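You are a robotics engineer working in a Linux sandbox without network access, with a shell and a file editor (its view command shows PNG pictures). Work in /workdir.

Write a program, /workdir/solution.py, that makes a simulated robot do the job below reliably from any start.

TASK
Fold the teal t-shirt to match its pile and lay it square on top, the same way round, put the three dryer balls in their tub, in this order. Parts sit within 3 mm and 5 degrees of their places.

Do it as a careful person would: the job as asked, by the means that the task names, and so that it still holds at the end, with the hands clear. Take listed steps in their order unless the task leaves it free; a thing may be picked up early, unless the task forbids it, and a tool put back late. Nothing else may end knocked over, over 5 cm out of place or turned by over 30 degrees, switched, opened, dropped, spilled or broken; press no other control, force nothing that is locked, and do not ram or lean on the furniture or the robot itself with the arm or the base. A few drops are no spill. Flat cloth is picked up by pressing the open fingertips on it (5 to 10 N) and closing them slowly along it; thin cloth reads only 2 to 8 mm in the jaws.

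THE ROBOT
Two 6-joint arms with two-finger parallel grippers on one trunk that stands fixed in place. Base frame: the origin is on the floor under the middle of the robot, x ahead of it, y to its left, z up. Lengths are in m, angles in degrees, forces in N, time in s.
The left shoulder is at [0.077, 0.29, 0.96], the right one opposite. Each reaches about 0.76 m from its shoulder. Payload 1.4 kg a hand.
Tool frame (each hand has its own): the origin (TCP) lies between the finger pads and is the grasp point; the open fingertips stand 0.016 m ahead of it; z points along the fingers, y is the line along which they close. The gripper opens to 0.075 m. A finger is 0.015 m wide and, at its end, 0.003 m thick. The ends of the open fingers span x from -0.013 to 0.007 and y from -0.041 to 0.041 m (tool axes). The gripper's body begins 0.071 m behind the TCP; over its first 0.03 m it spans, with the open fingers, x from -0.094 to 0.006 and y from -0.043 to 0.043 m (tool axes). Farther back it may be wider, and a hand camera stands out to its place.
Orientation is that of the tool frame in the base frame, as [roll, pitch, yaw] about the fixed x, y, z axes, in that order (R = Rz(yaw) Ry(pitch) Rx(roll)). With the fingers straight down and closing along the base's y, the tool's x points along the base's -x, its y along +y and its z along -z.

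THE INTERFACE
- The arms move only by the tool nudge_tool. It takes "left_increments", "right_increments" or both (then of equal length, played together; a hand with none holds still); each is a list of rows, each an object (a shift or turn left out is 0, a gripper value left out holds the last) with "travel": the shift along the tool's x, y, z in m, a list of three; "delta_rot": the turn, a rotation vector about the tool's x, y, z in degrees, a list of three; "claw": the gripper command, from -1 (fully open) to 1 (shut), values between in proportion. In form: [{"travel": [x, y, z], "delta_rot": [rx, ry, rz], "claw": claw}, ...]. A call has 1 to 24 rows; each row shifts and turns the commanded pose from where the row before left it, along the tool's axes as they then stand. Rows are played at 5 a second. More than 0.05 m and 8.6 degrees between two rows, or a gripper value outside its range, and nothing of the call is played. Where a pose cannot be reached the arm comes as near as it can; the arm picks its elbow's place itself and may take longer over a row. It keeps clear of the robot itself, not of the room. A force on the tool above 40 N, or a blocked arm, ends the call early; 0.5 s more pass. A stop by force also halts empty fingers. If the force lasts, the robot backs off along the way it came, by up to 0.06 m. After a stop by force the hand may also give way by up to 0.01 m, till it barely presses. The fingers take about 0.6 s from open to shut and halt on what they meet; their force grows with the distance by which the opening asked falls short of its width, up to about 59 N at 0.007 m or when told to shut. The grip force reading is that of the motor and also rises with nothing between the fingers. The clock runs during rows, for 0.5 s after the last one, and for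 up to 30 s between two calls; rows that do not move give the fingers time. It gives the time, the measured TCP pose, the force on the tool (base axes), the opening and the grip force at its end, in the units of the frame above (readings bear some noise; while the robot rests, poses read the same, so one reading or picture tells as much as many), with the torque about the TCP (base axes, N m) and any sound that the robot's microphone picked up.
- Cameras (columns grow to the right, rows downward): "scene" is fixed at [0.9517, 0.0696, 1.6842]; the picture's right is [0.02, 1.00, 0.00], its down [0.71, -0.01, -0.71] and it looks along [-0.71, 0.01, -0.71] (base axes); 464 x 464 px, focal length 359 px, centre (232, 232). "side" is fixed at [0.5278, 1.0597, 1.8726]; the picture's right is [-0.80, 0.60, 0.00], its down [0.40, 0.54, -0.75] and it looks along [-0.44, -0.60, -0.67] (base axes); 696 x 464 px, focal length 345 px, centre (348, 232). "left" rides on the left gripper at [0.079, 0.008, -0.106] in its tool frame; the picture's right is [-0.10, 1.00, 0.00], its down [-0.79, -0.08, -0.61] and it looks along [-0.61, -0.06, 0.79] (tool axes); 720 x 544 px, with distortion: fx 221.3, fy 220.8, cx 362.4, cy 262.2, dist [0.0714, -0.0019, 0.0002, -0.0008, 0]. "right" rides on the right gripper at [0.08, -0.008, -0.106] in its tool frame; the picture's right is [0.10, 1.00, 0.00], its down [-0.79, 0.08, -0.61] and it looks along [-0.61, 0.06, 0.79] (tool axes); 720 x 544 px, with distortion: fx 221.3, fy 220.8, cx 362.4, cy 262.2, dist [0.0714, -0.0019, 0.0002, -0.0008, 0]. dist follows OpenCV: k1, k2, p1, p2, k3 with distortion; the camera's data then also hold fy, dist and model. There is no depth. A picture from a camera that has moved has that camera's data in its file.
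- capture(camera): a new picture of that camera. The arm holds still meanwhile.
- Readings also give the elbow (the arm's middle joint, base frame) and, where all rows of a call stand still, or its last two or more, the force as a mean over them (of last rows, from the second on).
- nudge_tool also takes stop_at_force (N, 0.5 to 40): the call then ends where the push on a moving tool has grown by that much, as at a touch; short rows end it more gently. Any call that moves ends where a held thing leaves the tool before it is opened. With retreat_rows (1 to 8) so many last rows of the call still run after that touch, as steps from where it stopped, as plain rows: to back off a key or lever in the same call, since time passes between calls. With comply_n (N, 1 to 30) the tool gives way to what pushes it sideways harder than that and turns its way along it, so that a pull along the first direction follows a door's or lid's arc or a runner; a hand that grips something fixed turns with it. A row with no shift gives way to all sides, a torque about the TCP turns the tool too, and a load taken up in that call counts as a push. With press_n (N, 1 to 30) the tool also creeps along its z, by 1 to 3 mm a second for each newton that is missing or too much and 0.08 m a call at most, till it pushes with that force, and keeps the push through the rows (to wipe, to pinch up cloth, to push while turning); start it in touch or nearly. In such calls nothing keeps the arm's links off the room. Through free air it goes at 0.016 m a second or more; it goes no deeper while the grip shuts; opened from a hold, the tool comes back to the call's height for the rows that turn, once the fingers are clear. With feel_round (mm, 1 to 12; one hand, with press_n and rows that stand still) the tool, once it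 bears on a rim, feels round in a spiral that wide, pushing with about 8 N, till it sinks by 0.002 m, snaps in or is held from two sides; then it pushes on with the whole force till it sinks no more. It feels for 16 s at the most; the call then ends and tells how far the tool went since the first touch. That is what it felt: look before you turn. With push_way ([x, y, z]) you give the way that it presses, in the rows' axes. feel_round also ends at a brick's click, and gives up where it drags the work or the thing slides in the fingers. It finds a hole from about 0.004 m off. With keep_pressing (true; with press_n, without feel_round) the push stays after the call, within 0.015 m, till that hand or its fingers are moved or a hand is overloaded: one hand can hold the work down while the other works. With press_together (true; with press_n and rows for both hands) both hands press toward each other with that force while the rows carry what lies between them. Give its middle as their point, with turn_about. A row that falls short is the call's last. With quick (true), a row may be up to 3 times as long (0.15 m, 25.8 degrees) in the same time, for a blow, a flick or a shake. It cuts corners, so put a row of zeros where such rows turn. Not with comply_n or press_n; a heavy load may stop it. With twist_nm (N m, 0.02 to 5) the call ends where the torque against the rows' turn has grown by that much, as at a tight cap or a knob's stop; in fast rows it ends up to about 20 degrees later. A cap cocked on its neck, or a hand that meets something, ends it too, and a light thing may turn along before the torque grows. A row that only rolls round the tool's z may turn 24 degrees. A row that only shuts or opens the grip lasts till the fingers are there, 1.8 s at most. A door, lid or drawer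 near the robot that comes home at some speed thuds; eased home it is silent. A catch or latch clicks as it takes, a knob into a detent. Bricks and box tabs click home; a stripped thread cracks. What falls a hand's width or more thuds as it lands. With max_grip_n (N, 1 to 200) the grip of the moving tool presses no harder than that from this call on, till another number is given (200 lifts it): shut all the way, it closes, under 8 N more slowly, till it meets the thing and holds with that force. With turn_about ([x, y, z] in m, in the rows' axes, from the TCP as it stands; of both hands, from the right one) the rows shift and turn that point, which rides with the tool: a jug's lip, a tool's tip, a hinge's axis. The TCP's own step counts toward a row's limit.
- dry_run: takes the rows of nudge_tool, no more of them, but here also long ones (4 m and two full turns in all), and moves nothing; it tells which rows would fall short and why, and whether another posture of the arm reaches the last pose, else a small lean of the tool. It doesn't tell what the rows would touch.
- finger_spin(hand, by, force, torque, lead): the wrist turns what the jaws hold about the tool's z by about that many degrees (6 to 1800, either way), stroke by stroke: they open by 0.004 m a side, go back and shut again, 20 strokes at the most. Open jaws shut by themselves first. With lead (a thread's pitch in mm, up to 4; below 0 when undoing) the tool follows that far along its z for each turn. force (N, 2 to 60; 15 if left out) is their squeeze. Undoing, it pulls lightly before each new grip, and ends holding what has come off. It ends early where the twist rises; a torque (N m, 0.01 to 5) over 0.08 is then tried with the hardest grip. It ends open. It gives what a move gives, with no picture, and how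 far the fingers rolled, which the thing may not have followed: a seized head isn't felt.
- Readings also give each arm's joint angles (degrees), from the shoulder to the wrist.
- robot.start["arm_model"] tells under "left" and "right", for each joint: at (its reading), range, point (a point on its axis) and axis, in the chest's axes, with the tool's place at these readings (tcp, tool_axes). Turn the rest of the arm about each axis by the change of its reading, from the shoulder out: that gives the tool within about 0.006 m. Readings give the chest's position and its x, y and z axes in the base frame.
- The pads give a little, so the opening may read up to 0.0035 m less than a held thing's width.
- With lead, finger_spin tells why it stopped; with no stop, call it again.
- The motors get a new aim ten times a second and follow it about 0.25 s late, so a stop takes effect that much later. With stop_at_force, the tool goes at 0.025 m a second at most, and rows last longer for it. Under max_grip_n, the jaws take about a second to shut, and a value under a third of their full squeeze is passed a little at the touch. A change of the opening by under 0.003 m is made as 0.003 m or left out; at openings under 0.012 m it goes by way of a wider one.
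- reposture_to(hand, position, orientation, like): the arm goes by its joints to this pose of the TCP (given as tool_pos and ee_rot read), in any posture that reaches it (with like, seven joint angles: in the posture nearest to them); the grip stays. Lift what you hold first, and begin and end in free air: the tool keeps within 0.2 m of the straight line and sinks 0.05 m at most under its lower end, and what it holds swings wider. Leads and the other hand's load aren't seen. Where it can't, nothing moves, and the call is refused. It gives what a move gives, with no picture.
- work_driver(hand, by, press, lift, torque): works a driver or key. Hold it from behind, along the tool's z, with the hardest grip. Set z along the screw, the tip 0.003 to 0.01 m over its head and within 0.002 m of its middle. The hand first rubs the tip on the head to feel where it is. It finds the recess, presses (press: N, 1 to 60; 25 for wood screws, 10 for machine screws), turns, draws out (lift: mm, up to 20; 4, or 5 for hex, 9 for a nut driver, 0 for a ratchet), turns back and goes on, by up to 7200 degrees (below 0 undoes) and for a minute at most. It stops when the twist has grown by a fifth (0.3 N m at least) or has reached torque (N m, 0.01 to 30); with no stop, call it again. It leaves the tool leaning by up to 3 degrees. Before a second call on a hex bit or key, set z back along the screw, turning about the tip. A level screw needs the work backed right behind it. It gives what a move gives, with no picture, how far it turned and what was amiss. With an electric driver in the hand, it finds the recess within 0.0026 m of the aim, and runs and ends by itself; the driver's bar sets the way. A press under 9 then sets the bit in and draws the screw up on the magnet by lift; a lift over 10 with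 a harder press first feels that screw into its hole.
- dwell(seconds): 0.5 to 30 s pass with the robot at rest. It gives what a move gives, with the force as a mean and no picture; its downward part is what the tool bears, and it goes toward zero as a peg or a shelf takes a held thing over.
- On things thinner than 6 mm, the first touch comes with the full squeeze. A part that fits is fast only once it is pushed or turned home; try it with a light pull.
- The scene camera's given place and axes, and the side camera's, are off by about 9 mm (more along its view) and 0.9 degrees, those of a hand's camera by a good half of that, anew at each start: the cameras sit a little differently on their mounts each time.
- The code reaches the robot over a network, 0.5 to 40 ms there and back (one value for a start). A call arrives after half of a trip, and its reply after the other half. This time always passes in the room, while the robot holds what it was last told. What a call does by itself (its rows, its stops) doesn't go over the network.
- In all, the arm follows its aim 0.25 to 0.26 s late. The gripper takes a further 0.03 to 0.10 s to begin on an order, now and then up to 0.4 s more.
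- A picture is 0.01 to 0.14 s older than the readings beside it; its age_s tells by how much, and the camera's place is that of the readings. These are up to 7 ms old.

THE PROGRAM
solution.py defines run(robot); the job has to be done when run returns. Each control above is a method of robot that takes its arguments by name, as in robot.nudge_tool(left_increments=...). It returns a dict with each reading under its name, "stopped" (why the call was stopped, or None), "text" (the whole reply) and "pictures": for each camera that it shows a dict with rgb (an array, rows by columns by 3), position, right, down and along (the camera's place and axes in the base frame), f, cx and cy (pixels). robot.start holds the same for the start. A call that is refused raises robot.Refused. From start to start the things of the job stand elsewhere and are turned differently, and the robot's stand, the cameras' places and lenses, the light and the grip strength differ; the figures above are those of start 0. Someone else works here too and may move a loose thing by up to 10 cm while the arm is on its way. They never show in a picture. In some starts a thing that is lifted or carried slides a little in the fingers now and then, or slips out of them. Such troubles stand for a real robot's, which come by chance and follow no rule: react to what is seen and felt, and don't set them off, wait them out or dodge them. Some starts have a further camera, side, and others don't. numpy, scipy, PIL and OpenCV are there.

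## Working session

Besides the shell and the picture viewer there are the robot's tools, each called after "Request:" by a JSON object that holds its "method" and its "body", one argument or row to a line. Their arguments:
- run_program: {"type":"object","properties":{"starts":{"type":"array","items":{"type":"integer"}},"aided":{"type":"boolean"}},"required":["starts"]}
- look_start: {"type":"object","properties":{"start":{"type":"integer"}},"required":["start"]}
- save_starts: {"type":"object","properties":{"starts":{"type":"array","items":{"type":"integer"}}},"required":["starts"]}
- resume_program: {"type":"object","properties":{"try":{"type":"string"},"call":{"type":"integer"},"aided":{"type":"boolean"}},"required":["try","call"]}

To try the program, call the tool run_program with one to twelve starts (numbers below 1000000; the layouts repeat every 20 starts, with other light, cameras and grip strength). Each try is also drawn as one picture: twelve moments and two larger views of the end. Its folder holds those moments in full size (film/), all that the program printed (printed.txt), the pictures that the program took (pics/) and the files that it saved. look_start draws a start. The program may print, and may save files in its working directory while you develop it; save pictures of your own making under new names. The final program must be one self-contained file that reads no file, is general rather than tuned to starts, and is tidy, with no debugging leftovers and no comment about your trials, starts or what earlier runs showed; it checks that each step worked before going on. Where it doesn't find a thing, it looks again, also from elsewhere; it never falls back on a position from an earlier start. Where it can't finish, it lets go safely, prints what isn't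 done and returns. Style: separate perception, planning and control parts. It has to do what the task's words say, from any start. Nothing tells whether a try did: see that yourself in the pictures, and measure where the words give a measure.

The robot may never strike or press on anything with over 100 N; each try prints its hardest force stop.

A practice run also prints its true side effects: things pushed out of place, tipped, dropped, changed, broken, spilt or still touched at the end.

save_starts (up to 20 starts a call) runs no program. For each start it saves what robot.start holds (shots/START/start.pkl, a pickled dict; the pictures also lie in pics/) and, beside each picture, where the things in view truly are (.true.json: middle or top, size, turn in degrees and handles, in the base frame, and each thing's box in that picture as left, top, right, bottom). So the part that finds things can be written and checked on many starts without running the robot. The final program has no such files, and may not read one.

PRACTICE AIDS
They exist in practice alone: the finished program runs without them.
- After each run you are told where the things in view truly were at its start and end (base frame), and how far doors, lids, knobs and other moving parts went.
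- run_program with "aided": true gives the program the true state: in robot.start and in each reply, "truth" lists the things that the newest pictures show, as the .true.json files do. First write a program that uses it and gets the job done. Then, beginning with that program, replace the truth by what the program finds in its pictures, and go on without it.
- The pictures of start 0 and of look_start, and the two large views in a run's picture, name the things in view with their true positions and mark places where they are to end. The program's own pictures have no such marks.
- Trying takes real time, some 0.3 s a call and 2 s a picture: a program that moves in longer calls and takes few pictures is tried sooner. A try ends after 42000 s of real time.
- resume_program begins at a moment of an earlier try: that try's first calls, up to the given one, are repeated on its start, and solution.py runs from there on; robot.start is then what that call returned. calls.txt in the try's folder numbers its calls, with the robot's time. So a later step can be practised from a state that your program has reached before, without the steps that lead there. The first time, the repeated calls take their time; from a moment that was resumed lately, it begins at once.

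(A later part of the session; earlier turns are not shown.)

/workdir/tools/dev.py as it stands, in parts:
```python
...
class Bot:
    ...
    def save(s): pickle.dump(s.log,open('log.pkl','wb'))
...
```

```bash
cd /workdir; ls runs/024_start138 runs/024_start138/film; awk '$0 ~ /./' runs/024_start138/calls.txt | head -5; grep -n "" runs/024_start138/calls.txt | awk '{print}' | sed -n 1,3p; python - <<'E'
import re
for l in open('runs/024_start138/calls.txt'):
    m=re.findall(r'[\d.]+',l)
    try:
        t=float(m[1])
    except: continue
    if 294<t<354: print(l.rstrip())
E
cat src/32_plans.py
```

```text
runs/024_start138:
calls.txt
film
film.png
pics
printed.txt
solution.py

runs/024_start138/film:
00_0s.png
01_37s.png
02_73s.png
03_108s.png
04_152s.png
05_214s.png
06_332s.png
07_457s.png
08_595s.png
09_701s.png
10_821s.png
11_939s.png
1 1.2 s nudge_tool
2 2.2 s dwell
3 2.2 s capture
4 2.3 s capture
5 3.2 s nudge_tool
1:1 1.2 s nudge_tool
2:2 2.2 s dwell
3:3 2.2 s capture
281 294.8 s nudge_tool
282 296.0 s nudge_tool
283 297.3 s nudge_tool
284 298.6 s nudge_tool
285 299.6 s dwell
286 299.6 s capture
287 300.6 s nudge_tool
288 301.7 s dwell
289 301.7 s capture
290 302.0 s dry_run
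291 303.3 s nudge_tool
292 304.4 s dwell
293 304.4 s capture
294 306.2 s nudge_tool
295 306.9 s nudge_tool
296 308.1 s nudge_tool
297 308.1 s dry_run
298 313.4 s nudge_tool
299 314.2 s nudge_tool
300 315.3 s nudge_tool
301 316.3 s dwell
302 316.3 s capture
303 317.4 s nudge_tool
304 318.6 s nudge_tool
305 319.8 s nudge_tool
306 319.8 s dry_run
307 321.7 s nudge_tool
308 322.8 s dwell
309 322.8 s capture
310 324.8 s nudge_tool
311 326.0 s nudge_tool
312 326.0 s dry_run
313 331.1 s nudge_tool
314 332.2 s nudge_tool
315 333.3 s dwell
316 333.3 s capture
317 333.5 s dry_run
318 333.6 s dry_run
319 333.6 s dry_run
320 333.6 s dry_run
321 335.0 s nudge_tool
322 336.0 s dwell
323 336.0 s capture
324 337.9 s nudge_tool
325 339.0 s nudge_tool
326 339.0 s dry_run
327 340.5 s nudge_tool
328 340.6 s dry_run
329 342.1 s nudge_tool
330 342.1 s dry_run
331 343.0 s nudge_tool
332 343.0 s dry_run
333 343.9 s nudge_tool
334 344.0 s dry_run
335 344.7 s nudge_tool
336 344.7 s dry_run
337 346.4 s nudge_tool
338 346.5 s dry_run
339 346.5 s dry_run
340 346.6 s dry_run
341 346.6 s dry_run
342 346.6 s dry_run
343 346.7 s dry_run
344 346.7 s dry_run
345 346.7 s dry_run
346 346.8 s dry_run
347 346.8 s dry_run
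348 346.9 s dry_run
349 346.9 s dry_run
350 346.9 s dry_run
351 349.7 s nudge_tool
352 351.0 s nudge_tool
353 352.1 s nudge_tool
354 353.2 s nudge_tool


# ======================================================================================
# Planning: where to take hold of the shirt, and where to carry it
# ======================================================================================

PINCH_OPENING, PINCH_LEAN = 0.044, 39.0
CORNER_ROOM, LEAST_SPAN = 0.015, 0.152  # of the grips at an end of the narrow shirt: from its sides, from each other
END_LEAN = 24.0  # of the hands at these grips, away from each other
LEAST_HOLD = 0.0008  # the opening of shut fingers that have cloth between them
SHOULDER_PINCH = dict(bite=0.028, opening=0.044)
FOLD_PINCH = dict(bite=0.035, opening=0.058, thickness=0.0038)
EASY_REACH = 0.595  # from a shoulder, within which the fingers stand steep enough to pinch well
ARC = ((0.2, 0.47), (0.5, 0.85), (0.8, 0.51), (1.0, 0.0))  # shares of a fold's stroke, and heights in half strokes
LOW_ARC = ((0.16, 0.37), (0.4, 0.68), (0.63, 0.4), (0.95, 0.28), (1.0, 0.0))
HALF_ARC = ((0.13, 0.36), (0.32, 0.68), (0.47, 0.82), (0.56, 0.8))
HALF_ARC_SWAYS = (6.0, 14.0, 22.0, 27.0)  # that keep the right hand clear of the left arm along it
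SIDE = {"left": -1, "right": 1}  # the sign of a hand's side, across a shirt whose collar is toward the robot


@dataclass
class Grip:
    """A pinch at the cloth's outline: one finger goes on the cloth, a bite inward from the edge."""
    edge: np.ndarray
    inward: np.ndarray
    bite: float = 0.026
    like: Rotation = None
    sideward: np.ndarray = None  # toward the side of the cloth, for a grip beside a corner
    opening: float = PINCH_OPENING
    thickness: float = LEAST_HOLD  # that the jaws read at least when they hold all the layers

    def middle(self, table, turn=None):
        """The place midway between the open fingers, both of which must come down on the table."""
        jaws = self.inward if turn is None else unit(turn.apply([0, 1, 0])[:2])
        middle = self.edge + self.bite * self.inward - jaws * np.sign(jaws @ self.inward) * self.opening / 2
        margin = np.abs(jaws) * self.opening / 2 + 0.017
        return np.array([max(middle[0], table.near + margin[0]), min(middle[1], table.left - margin[1])])


def grip_near(cloth, place, **options):
    """A grip at the point of the outline nearest to a place."""
    rim, places = cloth.rim, cloth.places
    edge = rim[np.linalg.norm(rim - place, axis=1).argmin()]
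    return Grip(edge, unit(places[np.linalg.norm(places - edge, axis=1) < 0.04].mean(0) - edge), **options)


def grip_at_tip(cloth, place, outward, radius=0.06, **options):
    """A grip at the point that sticks out farthest along outward, near a place."""
    rim = cloth.rim
    apart = np.linalg.norm(rim - place, axis=1)
    rim = rim[apart < max(radius, apart.min() + 0.02)]
    height = rim @ unit(outward)
    return grip_near(cloth, rim[height > height.max() - 0.004].mean(0), **options)


def grip_along(cloth, place, outward, **options):
    """A grip where the line from a place along outward last leaves the cloth."""
    offsets = cloth.rim - place
    edge = cloth.rim[(offsets @ outward - 10 * (np.abs(offsets @ left_of(outward)) - 0.002).clip(0)).argmax()]
    return Grip(edge, -outward, **options)


def grips_at_tips(cloth, place, count):
    """Grips at points that stick out far from a place, well apart, the farthest first."""
    rim, grips = cloth.rim, []
    while len(rim) and len(grips) < count:
        tip = rim[np.linalg.norm(rim - place, axis=1).argmax()]
        grips.append(grip_at_tip(cloth, tip, tip - place, 0.02))
        rim = rim[np.linalg.norm(rim - tip, axis=1) > 0.05]
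    return grips


def grip_at_corner(cloth, spread, corner):
    return grip_at_tip(cloth, spread.place(corner), spread.way_at(corner, (np.sign(corner[0]), -1)))


def hem_grips(cloth, body, side):
    """Grips at one side of the shirt, a little above its hem corner; the lowest in easy reach first."""
    outward = side * left_of(body.way)
    corner = grip_at_tip(cloth, body.place(-body.length / 2, side * HEM[0]), outward - body.way, 0.12).edge
    grips = [grip_along(cloth, body.place(body.local(corner)[0] + up, 0), outward, bite=0.024)
             for up in np.arange(0.036, 0.12, 0.008)]
    return sorted(grips, key=lambda grip: max(distance(grip.edge, SHOULDER["left"][:2]), EASY_REACH))


@dataclass
class Laying:
    """How the shirt is hung and laid from one kind of hold."""
    depth: float  # to which it hangs
    widest: float  # that the hands are drawn apart
    side: float  # where they go, left of the board
    end: float  # where they end, beyond the table's near edge
    slide: float  # how far they move on while its low end comes down; if but little, it dips below the table's edge
    held: float = None  # how far above the hem both hands hold it


BY_TIPS = Laying(0.36, 0.56, 0.34, 0.355, 0.09)
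BY_SLEEVES = Laying(0.41, 0.39, 0.31, 0.455, 0.09, 0.4)
BY_HEM = Laying(0.47, 0.335, 0.27, 0.4, 0.012, 0.0)


def holds_for(cloth, spread):
    """Grips by hand from which a laid shirt will hang more open, each with its laying, the best first."""
    def at_shoulder(across):
        point = shoulder_line(across)
        return point, grip_near(cloth, spread.place(point), bite=0.022), 0.01

    def at_sleeve_tip(side):
        point = np.array(SLEEVE_TIP) * (side, 1)
        return point, grip_at_tip(cloth, spread.place(point), spread.way_at(point, (side, 0.2)), 0.04), 0.0

    corners = [(point, grip_at_corner(cloth, spread, point), 0.04) for point in HEM_CORNERS]
    pairs = [(corners, BY_HEM)]
    pairs += [((at_shoulder(-across), at_shoulder(across)),
               replace(BY_SLEEVES, depth=shoulder_line(across)[1] + 0.01, widest=2 * across + 0.01))
              for across in (0.19, 0.16, 0.22, 0.13)]
    pairs += [((corner, at_sleeve_tip(-np.sign(corner[0][0]))), BY_TIPS) for corner in corners]
    for pair, laying in pairs if spread.overlap > 0.68 else []:
        grips = sorted((grip for _, grip, _ in pair), key=lambda grip: -grip.edge[1])
        astray = 0.11 if laying == BY_HEM and spread.lies_open() else 0.07
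        if grips[0].edge[1] - grips[1].edge[1] > 0.1 and all(
                spread.clearance(point) > least and distance(grip.edge, spread.place(point)) < astray
                for point, grip, least in pair):
            yield {hand: [grip] for hand, grip in zip(HANDS, grips)}, laying


def wearers_right(cloth):
    """The wearer's right side, across an open body. The left hand must hold it to lay the shirt front down."""
    return 1 if cloth.shows_print else -1


def grips_to_start_over(cloth, spread):
    """Grips for the left hand: at the wearer's right hem corner if the body lies open, else at the right tip."""
    if not spread.lies_open():
        return [grip_at_tip(cloth, spread.lay.middle - (0, spread.lay.span / 2), (0.3, -1.0))]
    body, side = spread.outline(), wearers_right(cloth)
    corner = max(HEM_CORNERS, key=lambda corner: side * body.local(spread.place(corner))[1])
    return [grip_at_corner(cloth, spread, corner)] + hem_grips(cloth, body, side)


def sleeve_grip(cloth, body, side):
    """A grip at the end of a sleeve, the jaws across the shirt."""
    outward = side * left_of(body.way)
    tip = body.place(SLEEVE_TIP[1] - body.length / 2, side * SLEEVE_TIP[0])
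    return replace(grip_at_tip(cloth, tip, outward + 0.15 * body.way, 0.12), inward=-outward)


def end_grips(cloth, box, pinch):
    """Grips, by hand, beside the corners at the near end of a narrow shirt, the hands back to back."""
    box = replace(box, way=box.way * np.sign(box.way[0]))
    along, across = box.local(cloth.places).T
    right, left = np.quantile(across[np.abs(along + box.length / 2 - 0.055) < 0.02], [0.005, 0.995])
    span = max(left - right - 2 * CORNER_ROOM, LEAST_SPAN)
    return {hand: [grip_along(cloth, box.place(0, (left + right - SIDE[hand] * span) / 2), -box.way,
                              sideward=-SIDE[hand] * left_of(box.way),
                              like=attitude(heading_of(box.way) + 85 * SIDE[hand], END_LEAN), **pinch)]
            for hand in HANDS}


def keep_apart(grips, shifts, hands):
    """The shifts of grips beside two corners, changed for these hands so that the grips keep the least span."""
    if grips[hands[0]].sideward is None:
        return shifts
    lack = max(LEAST_SPAN - distance(*(grips[hand].edge + shifts[hand] for hand in HANDS)), 0)
    return {**shifts, **{hand: shifts[hand] + lack / len(hands) * grips[hand].sideward for hand in hands}}


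@dataclass
class EndHold:
    """Both hands' hold on the near end of a narrow shirt."""
    middle: np.ndarray  # midway between the hands
    along: float  # where they hold it, along its rectangle
    span: float
    skew: float  # how much farther along the shirt the left hand holds it than the right


def levelled(told, seen):
    """The attitude to tell a hand so that its jaws stand level, if it was told one and is seen in another."""
    jaws = seen.apply([0, 1, 0])
    return Rotation.from_rotvec(-np.clip(np.arcsin(jaws[2]), -0.11, 0.11) * unit(np.cross(jaws, [0, 0, 1]))) * told


def give_at(hand, place):
    """About how far an arm gives way upward for each newton that it presses with at this place."""
    reach = distance(place[:2], SHOULDER[hand][:2])
    return np.interp(reach, (0.22, 0.3, 0.38, 0.45, 0.62), (0.0007, 0.0013, 0.0023, 0.003, 0.0045))


def creep_at(hand, place):
    """About how the fingertips slide outward when a stretched arm presses at this place."""
    out = place[:2] - SHOULDER[hand][:2]
    return at(unit(out) * np.interp(np.linalg.norm(out), (0.43, 0.53, 0.57, 0.65), (0.0, 0.009, 0.018, 0.024)), 0.0)


def fold_stroke(reach, line):
    """How far an edge at this reach from the middle line must be carried for its fold to lie on a nearer line."""
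    return 2 * (reach - line) - 0.012


def fold_arc(start, end, base, drop, arc=ARC):
    """Places that carry a pinched edge over to the far side of a fold without dragging what lies flat."""
    half = distance(start, end) / 2
    return [at(start + share * (end - start), base + max(half * height, drop)) for share, height in arc]


def carry_pose(hand, tip, heading, lean, sway, floor, obstacles):
    """A pose with the fingertips at tip and the fingers about down at this heading, as far as reach and room allow.

    The hand leans back from its fingers by lean, and to the robot's right by sway."""
    out = bearing(hand, tip)
    wish = Rotation.from_euler("x", sway, degrees=True) * attitude(out + np.clip(wrap(heading - out), -95, 95), lean)
    place = tip - fingertip_offset(wish.as_matrix())
    for _ in range(2):
        turn = lean_into_reach(hand, place[None], Rotation.concatenate([wish]))[0]
        place = tip - fingertip_offset(turn.as_matrix())
    if room_for(place, turn.as_matrix(), floor, obstacles) > 0.012:
        return place, wish
    for turn in rank_attitudes(hand, tip, floor, obstacles, like=turn, tilt=90, above=0.03):
        return tip - fingertip_offset(turn.as_matrix()), turn
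    raise Trouble(f"the {hand} hand has no room at {tip.round(2)}")


def pair_places(middle, span, way, height, skew=0.0):
    """Places of both hands, span apart across a way: the left hand on its left, and farther along it by skew."""
    return {hand: at(middle - SIDE[hand] * (span * left_of(way) + skew * way) / 2, height) for hand in HANDS}


# ======================================================================================
# Planning: the balls
# ======================================================================================

def ball_spheres(balls):
    return [np.r_[ball, BALL_RADIUS] for ball in balls]


def rim_spheres(tub):
    corners = tub.corners(-0.01)
    return [np.r_[place, tub.height - 0.012, 0.012] for first, second in zip(corners, np.roll(corners, 1, axis=0))
            for place in np.linspace(first, second, 5, endpoint=False)]


def free_spots(tub, inside):
    """Places over the tub at which to let a ball go, those clear of the balls in it and near the robot first."""
    spread = tub.width / 2 - BALL_RADIUS - 0.014
    spots = [tub.place(along, across) for along in (-spread, 0, spread) for across in (-spread, spread, 0)]
    return sorted(spots, key=lambda spot: -min([distance(spot, ball[:2]) for ball in inside] + [2.2 * BALL_RADIUS]))
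```

View /workdir/runs/024_start138/film.png

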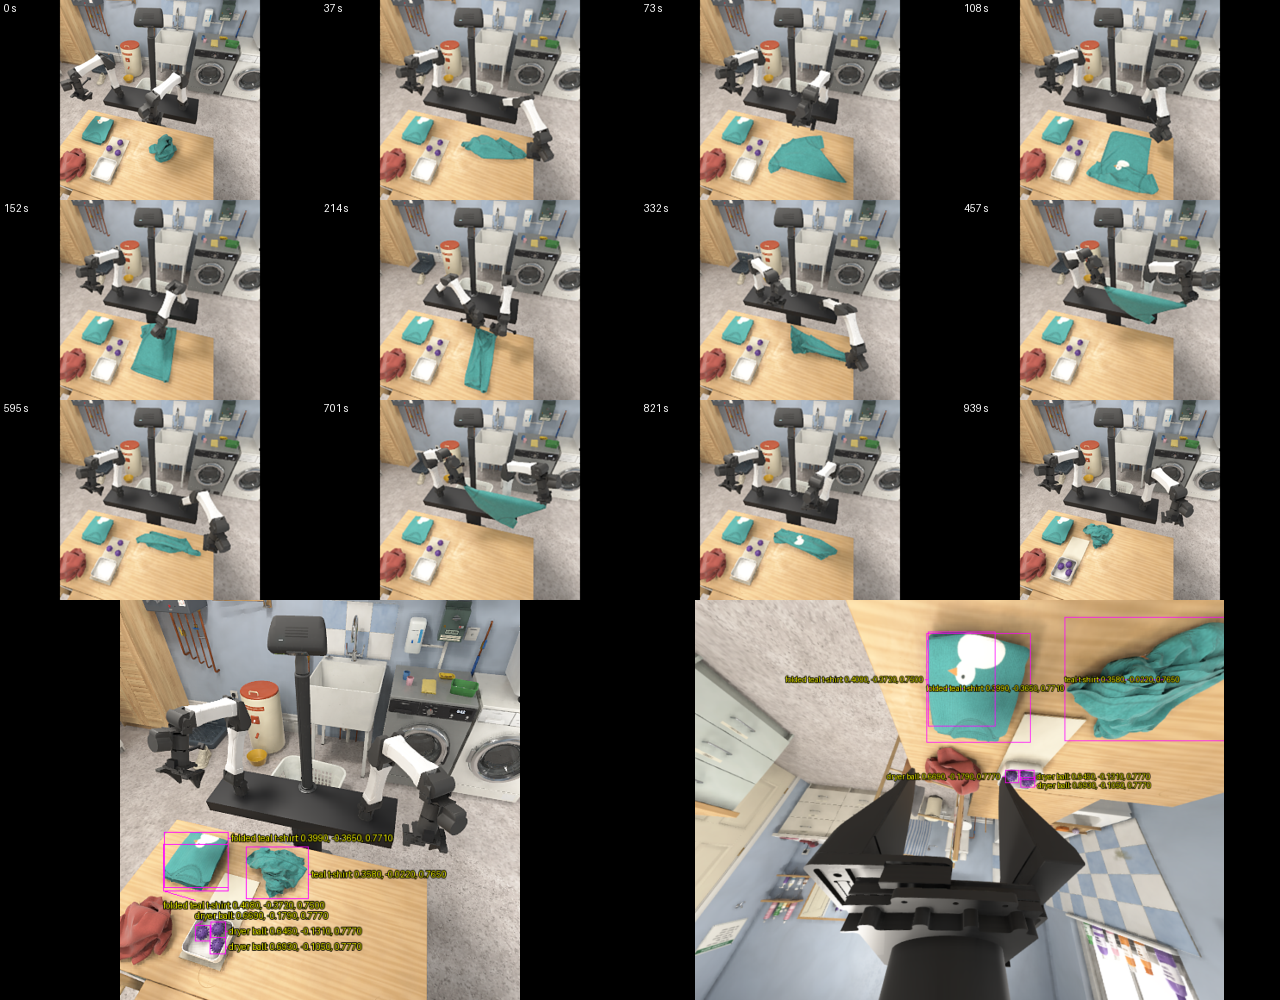

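```bash
cd /workdir; cat src/40_control.py src/30_motion.py; python - <<'E'
from PIL import Image
ims=[Image.open(f'runs/024_start138/film/{n}.png') for n in ('06_332s','07_457s','09_701s','01_37s')]
print(ims[0].size)
W,H=ims[0].size
m=Image.new('RGB',(W*2,H*2))
for i,im in enumerate(ims): m.paste(im,((i%2)*W,(i//2)*H))
m.save('/tmp/m.png')
E
```

```text
# ======================================================================================
# Control: the arms and their fingers
# ======================================================================================

FULL_OPENING = 0.075
MOST_ROWS = 24


def claw_for(opening):
    return float(np.clip(1 - 2 * opening / FULL_OPENING, -1, 1))


class Arms:
    """Moves the hands to places in the base frame, keeping track of the poses they were last told."""

    def __init__(self, robot):
        self.robot = robot
        self.reading = robot.start
        self.aim, self.wish = {}, {}
        self.settled = True
        self.aim_where_they_are(HANDS)

    @property
    def time(self):
        return self.reading["t"]

    def place(self, hand):
        return np.array(self.reading[f"{hand}_tool_pos"], float)

    def turn(self, hand):
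        return Rotation.from_euler("xyz", self.reading[f"{hand}_ee_rot"], degrees=True)

    def tip(self, hand):
        return self.place(hand) + fingertip_offset(self.turn(hand).as_matrix())

    def heading(self, hand):
        return heading_of(self.turn(hand).apply([0, 1, 0])) - 90

    def opening(self, hand):
        return self.reading[f"{hand}_gripper_width"]

    def push(self, hand):
        """The upward force on a hand, its joints' friction included."""
        return self.reading[f"{hand}_force"][2]

    def lag(self, hand):
        """How far the hand stands off the place it was told."""
        return self.place(hand) - self.aim[hand][0]

    def aim_where_they_are(self, hands):
        for hand in hands:
            self.aim[hand], self.wish[hand] = (self.place(hand), self.turn(hand)), self.turn(hand)

    def plan(self, paths, speed):
        """Poses, one a row, for paths of places or of (place, attitude); a place alone keeps the attitude."""
        full = {}
        for hand, path in paths.items():
            full[hand], wish = [], self.wish[hand]
            for point in path:
                place, wish = point if isinstance(point, tuple) else (point, wish)
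                full[hand].append((np.array(place, float), wish))
        legs = len(next(iter(full.values())))
        poses, quick = plan_rows({hand: (*self.aim[hand], self.wish[hand]) for hand in paths}, full,
                                 np.broadcast_to(speed, legs))
        if gap_between_hands({**self.aim, **poses}).min() < min(0.003, gap_between_hands(self.aim) - 0.003):
            raise Trouble("the hands would meet")
        return poses, {hand: path[-1][1] for hand, path in full.items()}, quick

    def can_go(self, paths):
        try:
            poses, rows = self.plan(paths, 0.3)[0], {}
            for hand, (places, turns) in poses.items():
                some = np.unique(np.linspace(0, len(places) - 1, MOST_ROWS).round().astype(int))
                rows[f"{hand}_increments"] = rows_through(self.aim[hand], places[some], turns[some])
            return "fall short" not in self.robot.dry_run(**rows)["text"]
        except (Trouble, self.robot.Refused):
            return False

    def move(self, paths, speed=0.5, opening=None, rest=0):
        poses, wishes, quick = self.plan(paths, speed)
        rows = {hand: rows_through(self.aim[hand], *poses[hand]) for hand in poses}
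        count = len(next(iter(rows.values())))
        for hand in rows:
            if opening is not None:
                rows[hand][0]["claw"] = claw_for(opening)
            rows[hand] += [{"travel": [0.0, 0.0, 0.0]}] * rest
        for first in range(0, count + rest, MOST_ROWS):
            batch = {hand: rows[hand][first:first + MOST_ROWS] for hand in rows}
            self.send(batch, **({"quick": True} if quick else {}))
            last = min(first + MOST_ROWS, count) - 1
            for hand, (places, turns) in poses.items():
                self.aim[hand] = places[last], turns[last]
        self.wish.update(wishes)

    def rise(self, hands, height):
        """Lift hands straight up; if the planner finds no way, as far as they will go."""
        try:
            self.move({hand: [self.aim[hand][0] + (0, 0, min(0.03, height / 2)), self.aim[hand][0] + (0, 0, height)]
                       for hand in hands}, (0.15, 0.45))
        except Trouble:
            for hand in hands:
                back = 0.15 * unit(SHOULDER[hand] - self.place(hand)) * (1, 1, 0)
                with suppress(Trouble):
                    step = self.aim[hand][1].inv().apply((back + (0, 0, 1)) * height / 5)
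                    self.send({hand: [{"travel": step.tolist()}] * 5})
                self.aim_where_they_are([hand])

    def swing_to(self, hand, place, turn, opening):
        """Take an empty hand to a pose in free air; by its joints if it cannot go straight."""
        try:
            self.move({hand: [(place, turn)]}, 0.7, opening)
        except Trouble:
            self.call(self.robot.reposture_to, [hand], hand=hand, position=[float(value) for value in place],
                      orientation=turn.as_euler("xyz", degrees=True).tolist(),
                      like=self.robot.start[f"{hand}_joint angles"])
            self.aim[hand], self.wish[hand] = (np.array(place, float), turn), turn
            self.grip([hand], opening)

    def grip(self, hands, opening, **options):
        self.send({hand: [{"claw": claw_for(opening)}] for hand in hands}, **options)

    def settle(self):
        if not self.settled:
            self.reading, self.settled = self.robot.dwell(seconds=0.5), True

    def send(self, rows, **options):
        self.call(self.robot.nudge_tool, rows, **{f"{hand}_increments": rows[hand] for hand in rows}, **options)

    def call(self, control, hands, **arguments):
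        try:
            self.reading, self.settled = control(**arguments), False
        except self.robot.Refused as refusal:
            raise Trouble(f"a move was refused: {refusal}") from refusal
        if self.reading["stopped"] or "out of reach" in self.reading["text"]:
            self.aim_where_they_are(hands)
            raise Trouble(self.reading["stopped"] or "a hand fell short of its aim")


# ======================================================================================
# Planning: what the arms can reach, and the rows that take them there
# ======================================================================================

SHOULDER = {"left": np.array([0.06, 0.3, 0.96]), "right": np.array([0.06, -0.3, 0.96])}
UPPER_ARM, FOREARM, WRIST_LINK = 0.264, 0.252, 0.074
WRIST_IN_TOOL = np.array([-0.0434, 0.0, -0.1666])
CHEST_FRONT, CHEST_TOP = 0.125, 0.97
ROW_TIME = 0.2
# Spheres (x, y, z, radius in the tool frame) that enclose the camera, the gripper's body and the wrist.
HAND_SPHERES = np.array([[0.079, 0, -0.110, 0.026], [-0.066, 0.02, -0.092, 0.030], [-0.066, -0.02, -0.092, 0.030],
                         [-0.020, 0.02, -0.092, 0.030], [-0.020, -0.02, -0.092, 0.030],
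                         [-0.043, 0, -0.160, 0.042], [-0.043, 0, -0.230, 0.042]])


def bearing(hand, place):
    place = np.asarray(place)
    return np.degrees(np.arctan2(place[..., 1] - SHOULDER[hand][1], place[..., 0] - SHOULDER[hand][0]))


def reach_margin(hand, places, axes):
    """Room, in about degrees, that the joints have left at these tool poses; below 0 out of reach."""
    wrist = places + axes @ WRIST_IN_TOOL - SHOULDER[hand]
    radius = np.hypot(wrist[..., 0], wrist[..., 1])
    out = np.stack([wrist[..., 0] / radius, wrist[..., 1] / radius, np.zeros_like(radius)], -1)
    side = np.cross([0, 0, 1.0], out)
    fingers = axes[..., 2]
    swing = np.arcsin(np.clip((fingers * side).sum(-1), -1, 1))
    pitch = np.arctan2((fingers * out).sum(-1), fingers[..., 2]) % (2 * np.pi)
    forward = radius - 0.02 - WRIST_LINK * np.sin(pitch)
    upward = wrist[..., 2] - WRIST_LINK * np.cos(pitch)
    span = np.hypot(forward, upward)
    elbow = np.arccos(np.clip((span ** 2 - UPPER_ARM ** 2 - FOREARM ** 2) / (2 * UPPER_ARM * FOREARM), -1, 1))
    shoulder = np.arctan2(forward, upward) - np.arctan2(FOREARM * np.sin(elbow), UPPER_ARM + FOREARM * np.cos(elbow))
    link = out * np.sin(pitch)[..., None] + np.array([0, 0, 1.0]) * np.cos(pitch)[..., None]
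    unrolled = np.cross(side, link)
    roll = np.arctan2((axes[..., 0] * np.cross(fingers, unrolled)).sum(-1), (axes[..., 0] * unrolled).sum(-1))
    joints = np.degrees([1.53 - abs(pitch - shoulder - elbow - 0.24), 1.53 - abs(swing), 2.05 - abs(roll),
                         shoulder + 1.5, 2.05 - shoulder, 2.75 - elbow])
    return np.minimum(joints.min(0) - 1.0, (UPPER_ARM + FOREARM - 0.006 - span) * 500)


def hand_spheres(places, axes):
    """Centres of the hand's spheres, shaped (..., sphere, 3)."""
    return np.asarray(places)[..., None, :] + np.swapaxes(axes @ HAND_SPHERES[:, :3].T, -1, -2)


def hand_body(place, turn):
    """The hand as an obstacle: spheres (x, y, z, radius)."""
    return list(np.column_stack([hand_spheres(place, turn.as_matrix()), HAND_SPHERES[:, 3]]))


def gap_between_hands(poses):
    """The least gap between the two hands at each of their poses (places, attitudes)."""
    left, right = (hand_spheres(places, turns.as_matrix()) for places, turns in (poses[hand] for hand in HANDS))
    apart = np.linalg.norm(left[..., :, None, :] - right[..., None, :, :], axis=-1)
    return (apart - HAND_SPHERES[:, 3, None] - HAND_SPHERES[:, 3]).min((-1, -2))


def room_for(places, axes, floor, obstacles):
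    """The least gap between the hand's body and the floor, the robot's chest or the obstacles (spheres)."""
    centres, radii = hand_spheres(places, axes), HAND_SPHERES[:, 3]
    gaps = [centres[..., 2] - floor + 0.005, np.maximum(centres[..., 0] - CHEST_FRONT, centres[..., 2] - CHEST_TOP)]
    gaps += [np.linalg.norm(centres - sphere[:3], axis=-1) - sphere[3] for sphere in obstacles]
    return (np.min(gaps, axis=0) - radii).min(-1)


def lean_into_reach(hand, places, wishes):
    """The wished attitudes along a path, each leant out from the shoulder by as little as its reach needs."""
    leans = np.arange(0.0, 131.0, 2.0)
    pivots = -np.stack([-np.sin(np.radians(bearing(hand, places))), np.cos(np.radians(bearing(hand, places))),
                        np.zeros(len(places))], -1)
    turns = Rotation.from_rotvec((pivots[:, None] * leans[:, None]).reshape(-1, 3), degrees=True).as_matrix()
    axes = turns.reshape(len(places), -1, 3, 3) @ wishes.as_matrix()[:, None]
    reachable = reach_margin(hand, places[:, None], axes) > 1.0
    if not reachable.any(1).all():
        raise Trouble(f"the {hand} hand cannot reach {places[~reachable.any(1)][0].round(2)}")
    return Rotation.from_rotvec(pivots * leans[reachable.argmax(1), None], degrees=True) * wishes


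def plan_rows(starts, paths, speeds):
    """Poses, one a row, along paths that the hands go together.

    starts: hand -> (place, attitude, wished attitude); paths: hand -> [(place, wished attitude)];
    speeds: m/s for each leg."""
    shares = np.linspace(0, 1, 13)[1:]
    quick = max(speeds) > 0.24
    steps = np.repeat(speeds, len(shares)) * ROW_TIME
    tracks, durations = {}, np.full(len(steps), 1e-4)
    for hand, path in paths.items():
        place, turn, wish = starts[hand]
        corners = np.array([place] + [point for point, _ in path])
        stations = (np.arange(len(path))[:, None] + shares).ravel()
        places = np.column_stack([np.interp(stations, range(len(corners)), column) for column in corners.T])
        wishes = Slerp(range(len(corners)), Rotation.concatenate([wish] + [w for _, w in path]))(stations)
        turns = Rotation.concatenate([turn, lean_into_reach(hand, places, wishes)])
        places = np.vstack([place, places])
        turned = np.degrees((turns[:-1].inv() * turns[1:]).magnitude())
        durations = np.max([durations, np.linalg.norm(np.diff(places, axis=0), axis=1) / steps,
                            turned / (20.0 if quick else 8.2)], axis=0)
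        tracks[hand] = places, turns
    legs = durations.reshape(len(speeds), -1)
    clock = np.r_[0, np.cumsum(legs * (np.ceil(legs.sum(1) - 0.02).clip(1) / legs.sum(1))[:, None])]
    ticks = np.minimum(np.arange(1, round(clock[-1]) + 1), clock[-1])
    return {hand: (np.column_stack([np.interp(ticks, clock, column) for column in places.T]),
                   Slerp(clock, turns)(ticks))
            for hand, (places, turns) in tracks.items()}, quick


def rows_through(start, places, turns):
    """The steps, in the tool's own axes, from the pose start through these poses."""
    before = Rotation.concatenate([start[1], turns])[:-1].inv()
    travels = before.apply(np.diff(np.vstack([start[0], places]), axis=0))
    return [{"travel": travel.tolist(), "delta_rot": turn.tolist()}
            for travel, turn in zip(travels, (before * turns).as_rotvec(degrees=True))]


def fingertip_offset(axes):
    """From the TCP to the middle of the fingertips' lowest edge."""
    lowest = -0.003 - 0.009 * np.clip(axes[..., 2, 0] / 0.2, -1, 1)
    return axes[..., 0] * lowest[..., None] + axes[..., 2] * 0.016


ATTITUDES = attitude(*[grid.ravel() for grid in np.meshgrid(
    np.arange(-180, 180, 7.5), np.r_[0:46:3, 50:81:6], np.arange(-180, 180, 30.0))])


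def rank_attitudes(hand, tip, floor, obstacles, jaws=None, like=None, tilt=1.0, most_lean=80.0, above=0.07):
    """Attitudes for working with the fingertips at tip, and a little above it: a few different ones, the best first.

    The hand stays clear of the floor and of the obstacles (spheres). Its jaws close about along the heading jaws
    and stand no more than tilt degrees off level; like is an attitude to stay near."""
    turns = ATTITUDES[np.abs(ATTITUDES.as_matrix()[:, 2, 1]) < np.sin(np.radians(tilt)) + 1e-6]
    axes = turns.as_matrix()
    places = tip - fingertip_offset(axes)
    margin = np.min([reach_margin(hand, places + [0, 0, rise], axes) for rise in (-0.012, above)], axis=0)
    clearance = room_for(places, axes, floor, obstacles)
    lean = np.degrees(np.arccos(np.clip(-axes[:, 2, 2], -1, 1)))
    slant = np.degrees(np.arcsin(np.abs(axes[:, 2, 1]).clip(0, 1)))
    roll = wrap(np.degrees(np.arctan2(-axes[:, 1, 0], -axes[:, 0, 0])) - bearing(hand, tip))
    cost = (slant / 25) ** 2 + (roll / 110) ** 4 + 3 / (1 + margin.clip(0)) + 3 * (1 - clearance / 0.035).clip(0) ** 2
    cost += (lean / 25) ** 2 if like is None else (np.degrees((turns * like.inv()).magnitude()) / 15) ** 2
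    if jaws is not None:
        cost += (wrap(np.degrees(np.arctan2(axes[:, 1, 1], axes[:, 0, 1])) - jaws, 180) / 25) ** 2
    cost[(margin < 1.5) | (clearance < 0.012) | (lean > most_lean + 0.5)] = np.inf
    ranked = []
    while np.isfinite(cost.min()) and len(ranked) < 8:
        ranked.append(turns[cost.argmin()])
        cost[np.degrees((turns * ranked[-1].inv()).magnitude()) < 12] = np.inf
    return ranked
(640, 400)
```

View /tmp/m.png

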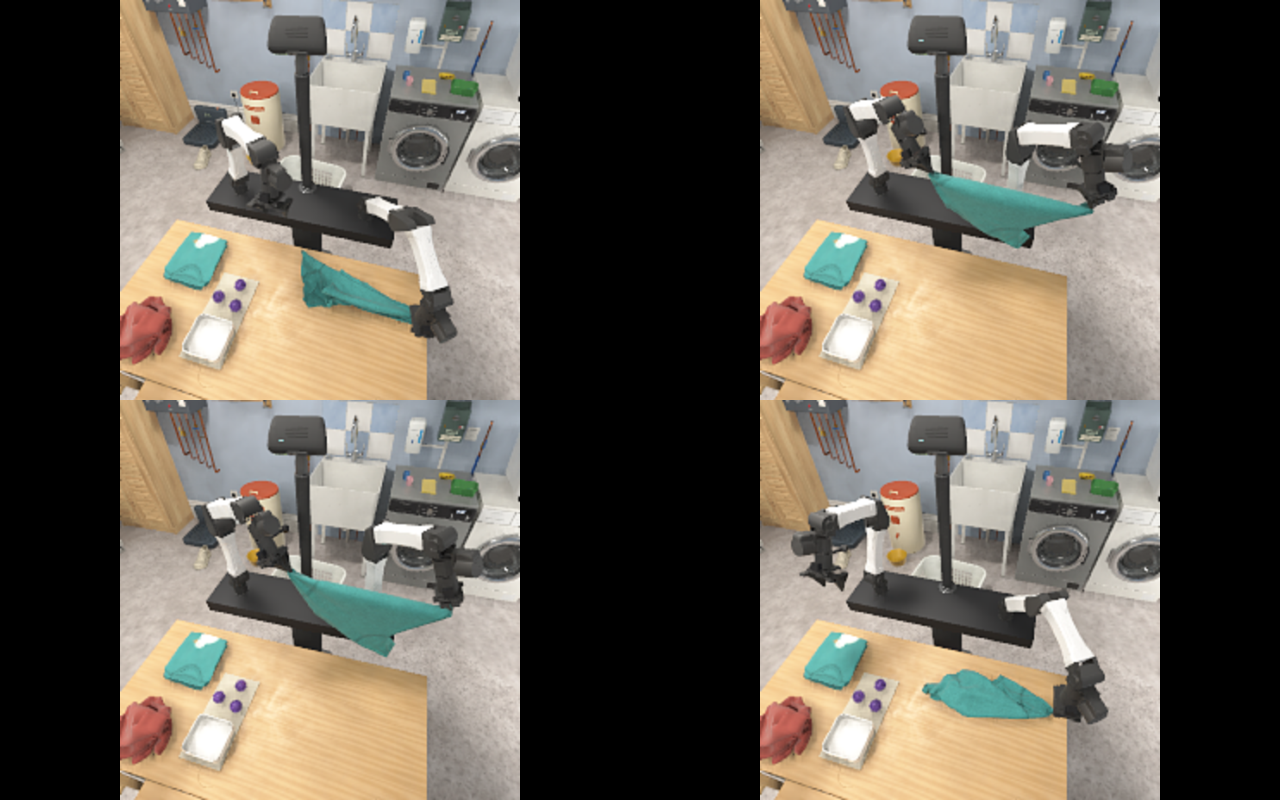

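```bash
cd /workdir; cat src/20_camera.py; cat tools/offline.py; ls runs/024_start136/pics | head -12; cat runs/024_start136/pics/$(ls runs/024_start136/pics | grep json | sed -n 5p); ls runs/023_start124 tools
```

```text
# ======================================================================================
# Perception: the hand cameras and the view from above
# ======================================================================================

WOOD_RED, WOOD_BLUE = 0.19, -0.33


class View:
    """A hand camera's picture, and the camera's pose."""

    def __init__(self, picture, tcp, turn, opening):
        self.rgb = balanced(np.asarray(picture["rgb"]))
        self.lens = np.array([[picture["f"], 0, picture["cx"]],
                              [0, picture.get("fy", picture["f"]), picture["cy"]], [0, 0, 1]])
        self.dist = np.array(picture.get("dist", np.zeros(5)), float)
        self.axes = np.array([picture["right"], picture["down"], picture["along"]], float)
        self.position = np.array(picture["position"], float)
        self.tcp, self.turn, self.opening = tcp, turn, opening

    def pixels(self, points):
        local = (np.asarray(points, float) - self.position) @ self.axes.T
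        flat = local[..., :2] / np.maximum(local[..., 2:], 1e-3)
        square = np.minimum((flat ** 2).sum(-1, keepdims=True), 9.0)
        bent = flat * (1 + self.dist[0] * square + self.dist[1] * square ** 2)
        return bent * self.lens.diagonal()[:2] + self.lens[:2, 2]

    def rays(self, pixels):
        flat = cv2.undistortPointsIter(np.asarray(pixels, float).reshape(-1, 1, 2), self.lens, self.dist, None, None,
                                       (cv2.TERM_CRITERIA_COUNT, 25, 0)).reshape(-1, 2)
        rays = np.column_stack([flat, np.ones(len(flat))]) @ self.axes
        return rays / np.linalg.norm(rays, axis=1, keepdims=True)

    def fingertips(self, shift=0.0):
        tips = np.array([[0.005, side * (self.opening / 2 + 0.0015), 0.014] for side in (-1, 1)])
        return self.pixels(self.tcp + self.turn.apply(tips - shift))

    def hand_mask(self):
        """The part of the picture that the camera's own hand covers."""
        mask = np.zeros(self.rgb.shape[:2], np.uint8)
        width = 80 + 1000 * self.opening
        for tip, side in zip(self.fingertips(), (-1, 1)):
            finger = np.array([(-7, -5), (7, -7), (width, 115), (width, 320), (-24, 320), (-22, 110)]) * (side, 1)
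            cv2.fillPoly(mask, [np.round(tip + finger).astype(np.int32)], 1)
        mask[340:, 225:535] = 1
        return mask > 0

    def sample(self, points):
        """Colours at a grid of points, and which of them this view really shows."""
        pixels = (self.pixels(points) - 0.5).astype(np.float32)
        return (cv2.remap(self.rgb, pixels, None, cv2.INTER_LINEAR, borderMode=cv2.BORDER_REPLICATE),
                cv2.remap((~self.hand_mask()).astype(np.uint8), pixels, None, cv2.INTER_NEAREST) > 0)

    def correct(self, mount_error, tilt):
        """Shift the camera on its mount, and turn the whole hand about its fingers."""
        self.position = self.tcp + tilt.apply(self.position + self.turn.apply(mount_error) - self.tcp)
        self.axes, self.turn = tilt.apply(self.axes), tilt * self.turn


def find_mount_error(views):
    """How far the camera sits off its given place on the hand, from where the open fingertips show."""
    view = views[0]
    brightest = np.max([v.rgb.max(-1) for v in views], axis=0).astype(float)
    found = []
    for column, row in view.fingertips().astype(int):
        window = brightest[row - 22:row + 23, column - 22:column + 23]
        finger = np.argwhere(window < (window.min() + np.median(window[:6])) / 2)
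        top = finger[:, 0].min()
        found.append([column - 21.5 + finger[finger[:, 0] <= top + 1, 1].mean(), row - 22 + top])

    def misfit(shift):
        return np.r_[(view.fingertips(shift) - found).ravel(), shift / 0.004]

    shift = least_squares(misfit, np.zeros(3), x_scale=0.001).x
    return shift if np.linalg.norm(shift) < 0.016 else np.zeros(3)


def find_tilt(view, guess, doubt):
    """The turn that makes the straight edges in the picture upright, or level and square to the robot."""
    segments = cv2.createLineSegmentDetector().detect(cv2.cvtColor(view.rgb, cv2.COLOR_RGB2GRAY))[0]
    if segments is None:
        return guess
    segments = segments.reshape(-1, 2, 2) + 0.5
    lengths = np.linalg.norm(segments[:, 0] - segments[:, 1], axis=1)
    columns, rows = np.clip(segments.mean(1), 0, np.array(view.rgb.shape[1::-1]) - 1).astype(int).T
    keep = (lengths > 14) & ~view.hand_mask()[rows, columns]
    if keep.sum() < 10:
        return guess
    segments, lengths = segments[keep], lengths[keep]
    normals = np.cross(view.rays(segments[:, 0]), view.rays(segments[:, 1]))
    normals /= np.linalg.norm(normals, axis=1, keepdims=True)
    offsets = np.stack(np.meshgrid(*[np.radians(np.linspace(-doubt, doubt, 13))] * 3), -1).reshape(-1, 3)
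    trials = Rotation.from_rotvec(offsets) * guess
    misses = np.abs(trials.as_matrix() @ normals.T).min(1)
    tilt = trials[(np.exp(-0.5 * (misses / 0.02) ** 2) @ lengths).argmax()]
    noise = 0.004 + 0.18 / lengths
    stiffness = (3 / np.radians(doubt)) ** 2
    for width in (3, 2, 1.5, 1, 1, 1, 1):
        turned = tilt.apply(normals)
        along = np.eye(3)[np.abs(turned).argmin(1)]
        miss, slope = (turned * along).sum(1), np.cross(turned, along)
        weighted = slope.T / noise ** 2 / (1 + (miss / (width * noise)) ** 2) ** 2
        pull = weighted @ miss + stiffness * (tilt * guess.inv()).as_rotvec()
        tilt = Rotation.from_rotvec(-np.linalg.solve(weighted @ slope + stiffness * np.eye(3), pull)) * tilt
    return tilt


def chroma(rgb):
    """How much redder, and how much bluer, than green each pixel is, as logarithms."""
    logs = np.log(rgb.astype(np.float32) + 8)
    return logs[..., 0] - logs[..., 1], logs[..., 2] - logs[..., 1]


def balanced(rgb):
    """The picture with its red and blue scaled so that the wooden top has the same tint under any colour cast."""
    few = rgb[::4, ::4]
    red, blue = chroma(few)
    wood = (red > 0) & (red < 0.4) & (blue < -0.18) & (blue > -0.6) & (few[..., 1] > 90) & (few[..., 0] < 248)
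    if wood.mean() < 0.02:
        return np.ascontiguousarray(rgb)
    gains = np.exp([WOOD_RED - np.median(red[wood]), 0, WOOD_BLUE - np.median(blue[wood])])
    return np.clip(rgb * gains, 0, 255).astype(np.uint8)


def is_teal(rgb):
    red, blue = chroma(rgb)
    return (red < -0.17) & (blue > -0.35) & (blue < 0.12) & (rgb[..., 1] > 30)


def is_wood(rgb):
    red, blue = chroma(rgb)
    return (red > -0.1) & (red < 0.4) & (blue < WOOD_BLUE + 0.1) & (blue > -0.6) & (rgb[..., 1] > 70)


def is_purple(rgb):
    red, blue = chroma(rgb)
    return (blue > 0.22) & (red > 0.05)


def is_white(rgb):
    red, blue = chroma(rgb)
    return (np.abs(red) < 0.17) & (np.abs(blue) < 0.16) & (rgb[..., 1] > 110)


class Grid:
    """Square cells over a level area; arrays on it have x along their rows' index and y along their columns'."""

    def __init__(self, low, high, step=0.002):
        self.low, self.step = np.array(low, float), step
        self.shape = tuple(np.round((np.array(high) - self.low) / step).astype(int) + 1)

    def points(self, height):
        places = self.place(np.moveaxis(np.indices(self.shape), 0, -1))
        return np.dstack([places, np.full(self.shape, height)])

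    def place(self, cells):
        return self.low + np.asarray(cells) * self.step

    def cell(self, places):
        return np.round((np.asarray(places)[..., :2] - self.low) / self.step).astype(int)

    def value(self, array, places):
        cells = np.clip(self.cell(places), 0, np.array(self.shape) - 1)
        return array[cells[..., 0], cells[..., 1]]

    def disc(self, radius):
        return cv2.getStructuringElement(cv2.MORPH_ELLIPSE, (2 * round(radius / self.step) + 1,) * 2)

    def paint(self, corners):
        mask = np.zeros(self.shape, np.uint8)
        eighths = np.round((np.asarray(corners) - self.low)[:, ::-1] / self.step * 8).astype(np.int32)
        cv2.fillPoly(mask, [eighths], 1, shift=3)
        return mask > 0


class Eyes:
    """Takes pictures with the hand cameras and puts their poses right, since the wrists' readings are degrees off."""

    def __init__(self, robot, arms):
        self.robot, self.arms = robot, arms
        self.mount_error = {hand: np.zeros(3) for hand in HANDS}
        self.usual_tilt = {}

    def shoot(self, hand):
        self.arms.settle()
        picture = self.robot.capture(camera=hand)["pictures"][hand]
        return View(picture, self.arms.place(hand), self.arms.turn(hand), self.arms.opening(hand))

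    def calibrate(self, hand, views):
        self.mount_error[hand] = find_mount_error(views)
        tilts = []
        for view in views:
            tilt = find_tilt(view, Rotation.identity(), 8.0)
            tilts.append(self.arm_swing(hand, view).inv().apply(tilt.as_rotvec()))
            view.correct(self.mount_error[hand], tilt)
        self.usual_tilt[hand] = np.median(tilts, axis=0)

    def look(self, hand):
        view = self.shoot(hand)
        guess = Rotation.from_rotvec(self.arm_swing(hand, view).apply(self.usual_tilt[hand]))
        view.correct(self.mount_error[hand], find_tilt(view, guess, 4.0))
        return view

    @staticmethod
    def arm_swing(hand, view):
        return Rotation.from_euler("z", bearing(hand, view.tcp + view.turn.apply(WRIST_IN_TOOL)), degrees=True)
"offline access to logged runs, with the current src"
import sys,glob,pickle,os,time; sys.path.insert(0,'/workdir/tools')
exec(compile(''.join(open(f).read() for f in sorted(glob.glob('/workdir/src/*.py'))),'src','exec'))
from mont import mont
np.set_printoptions(precision=3,suppress=True,linewidth=200)
def load(d):
    L=[]; f=open(d+'/log.pkl','rb')
    while True:
        try: L.append(pickle.load(f))
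        except Exception: return L
def raw_views(d,hand=None):
    out=[]; last=None; F=iter(sorted([f for f in glob.glob(d+'/pics/*.png') if '/000_' not in f],key=lambda f:int(os.path.basename(f).split('_')[0])))
    for e in load(d):
        if e['name']=='capture': f=next(F)
        if 'left_tool_pos' in e: last=e
        if e['name']=='capture' and e['args']['camera'] in HANDS and hand in(None,e['args']['camera']):
            h=e['args']['camera']; pic=dict(e['cam'],rgb=cv2.imread(f)[:,:,::-1])
            v=View(pic,np.array(last[h+'_tool_pos']),Rotation.from_euler('xyz',last[h+'_ee_rot'],degrees=True),last[h+'_gripper_width']); v.hand=h; v.n=e['n']; v.stack=e['stack']; v.truth=e.get('truth'); out.append(v)
    return out
def views(d,ncal=4):
    eyes=Eyes(None,None); V=raw_views(d)
    for h in HANDS:
        W=[v for v in V if v.hand==h]; eyes.calibrate(h,W[:ncal])
        for v in W[ncal:]:
            v.correct(eyes.mount_error[h],find_tilt(v,Rotation.from_rotvec(eyes.arm_swing(h,v).apply(eyes.usual_tilt[h])),4.0))
    return V
def show(rgb): return np.ascontiguousarray(rgb[::-1,::-1,::-1] if rgb.ndim==3 else (rgb[::-1,::-1]*255).astype(np.uint8))

def views005(st):
    d=f'/workdir/runs/005_start{st}/'; eyes=Eyes(None,None); V=[]
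    for e in pickle.load(open(d+'log.pkl','rb')):
        if e['name']=='capture' and e['args']['camera'] in HANDS:
            h=e['args']['camera']; r=e['read']; v=View(dict(e['cam'],rgb=cv2.imread(d+e['file'])[:,:,::-1]),np.array(r[h+'_tool_pos']),Rotation.from_euler('xyz',r[h+'_ee_rot'],degrees=True),r[h+'_gripper_width']); v.hand=h; v.note=e['note']; V.append(v)
    for h in HANDS:
        W=[v for v in V if v.hand==h]; eyes.calibrate(h,W[:5])
        for v in W[5:]: v.correct(eyes.mount_error[h],find_tilt(v,Rotation.from_rotvec(eyes.arm_swing(h,v).apply(eyes.usual_tilt[h])),4.0))
    return V
000_left.json
000_left.png
000_right.json
000_right.png
000_scene.json
000_scene.png
000_side.json
000_side.png
003_left.json
003_left.png
004_right.json
004_right.png
{"position": [0.3072, 0.2286, 1.138], "right": [0.0909, 0.9952, 0.0368], "down": [0.5075, -0.0781, 0.8581], "along": [0.8569, -0.0593, -0.5122], "f": 221.3, "cx": 362.4, "cy": 262.2, "fy": 220.8, "dist": [0.0714, -0.0019, 0.0002, -0.0008, 0], "model": "radial", "age_s": 0.023}runs/023_start124:
calls.txt
film
film.png
log.pkl
notes.txt
pics
printed.txt
solution.py

tools:
__pycache__
build.py
cache.sh
cam.py
dev.py
ed.py
evalfit.py
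final.py
fixed.py
harness.py
hover.py
manh_test.py
manh_test2.py
manh_test3.py
mkset.py
mock.py
mockrun.py
mont.py
offline.py
packs.py
pileh.py
pinches.py
raw.py
room.py
room2.py
seq.py
seq2.py
skew.py
stacks.py
steps.sh
t_scene.py
tops.py
truepose.py
viewsearch.py
```

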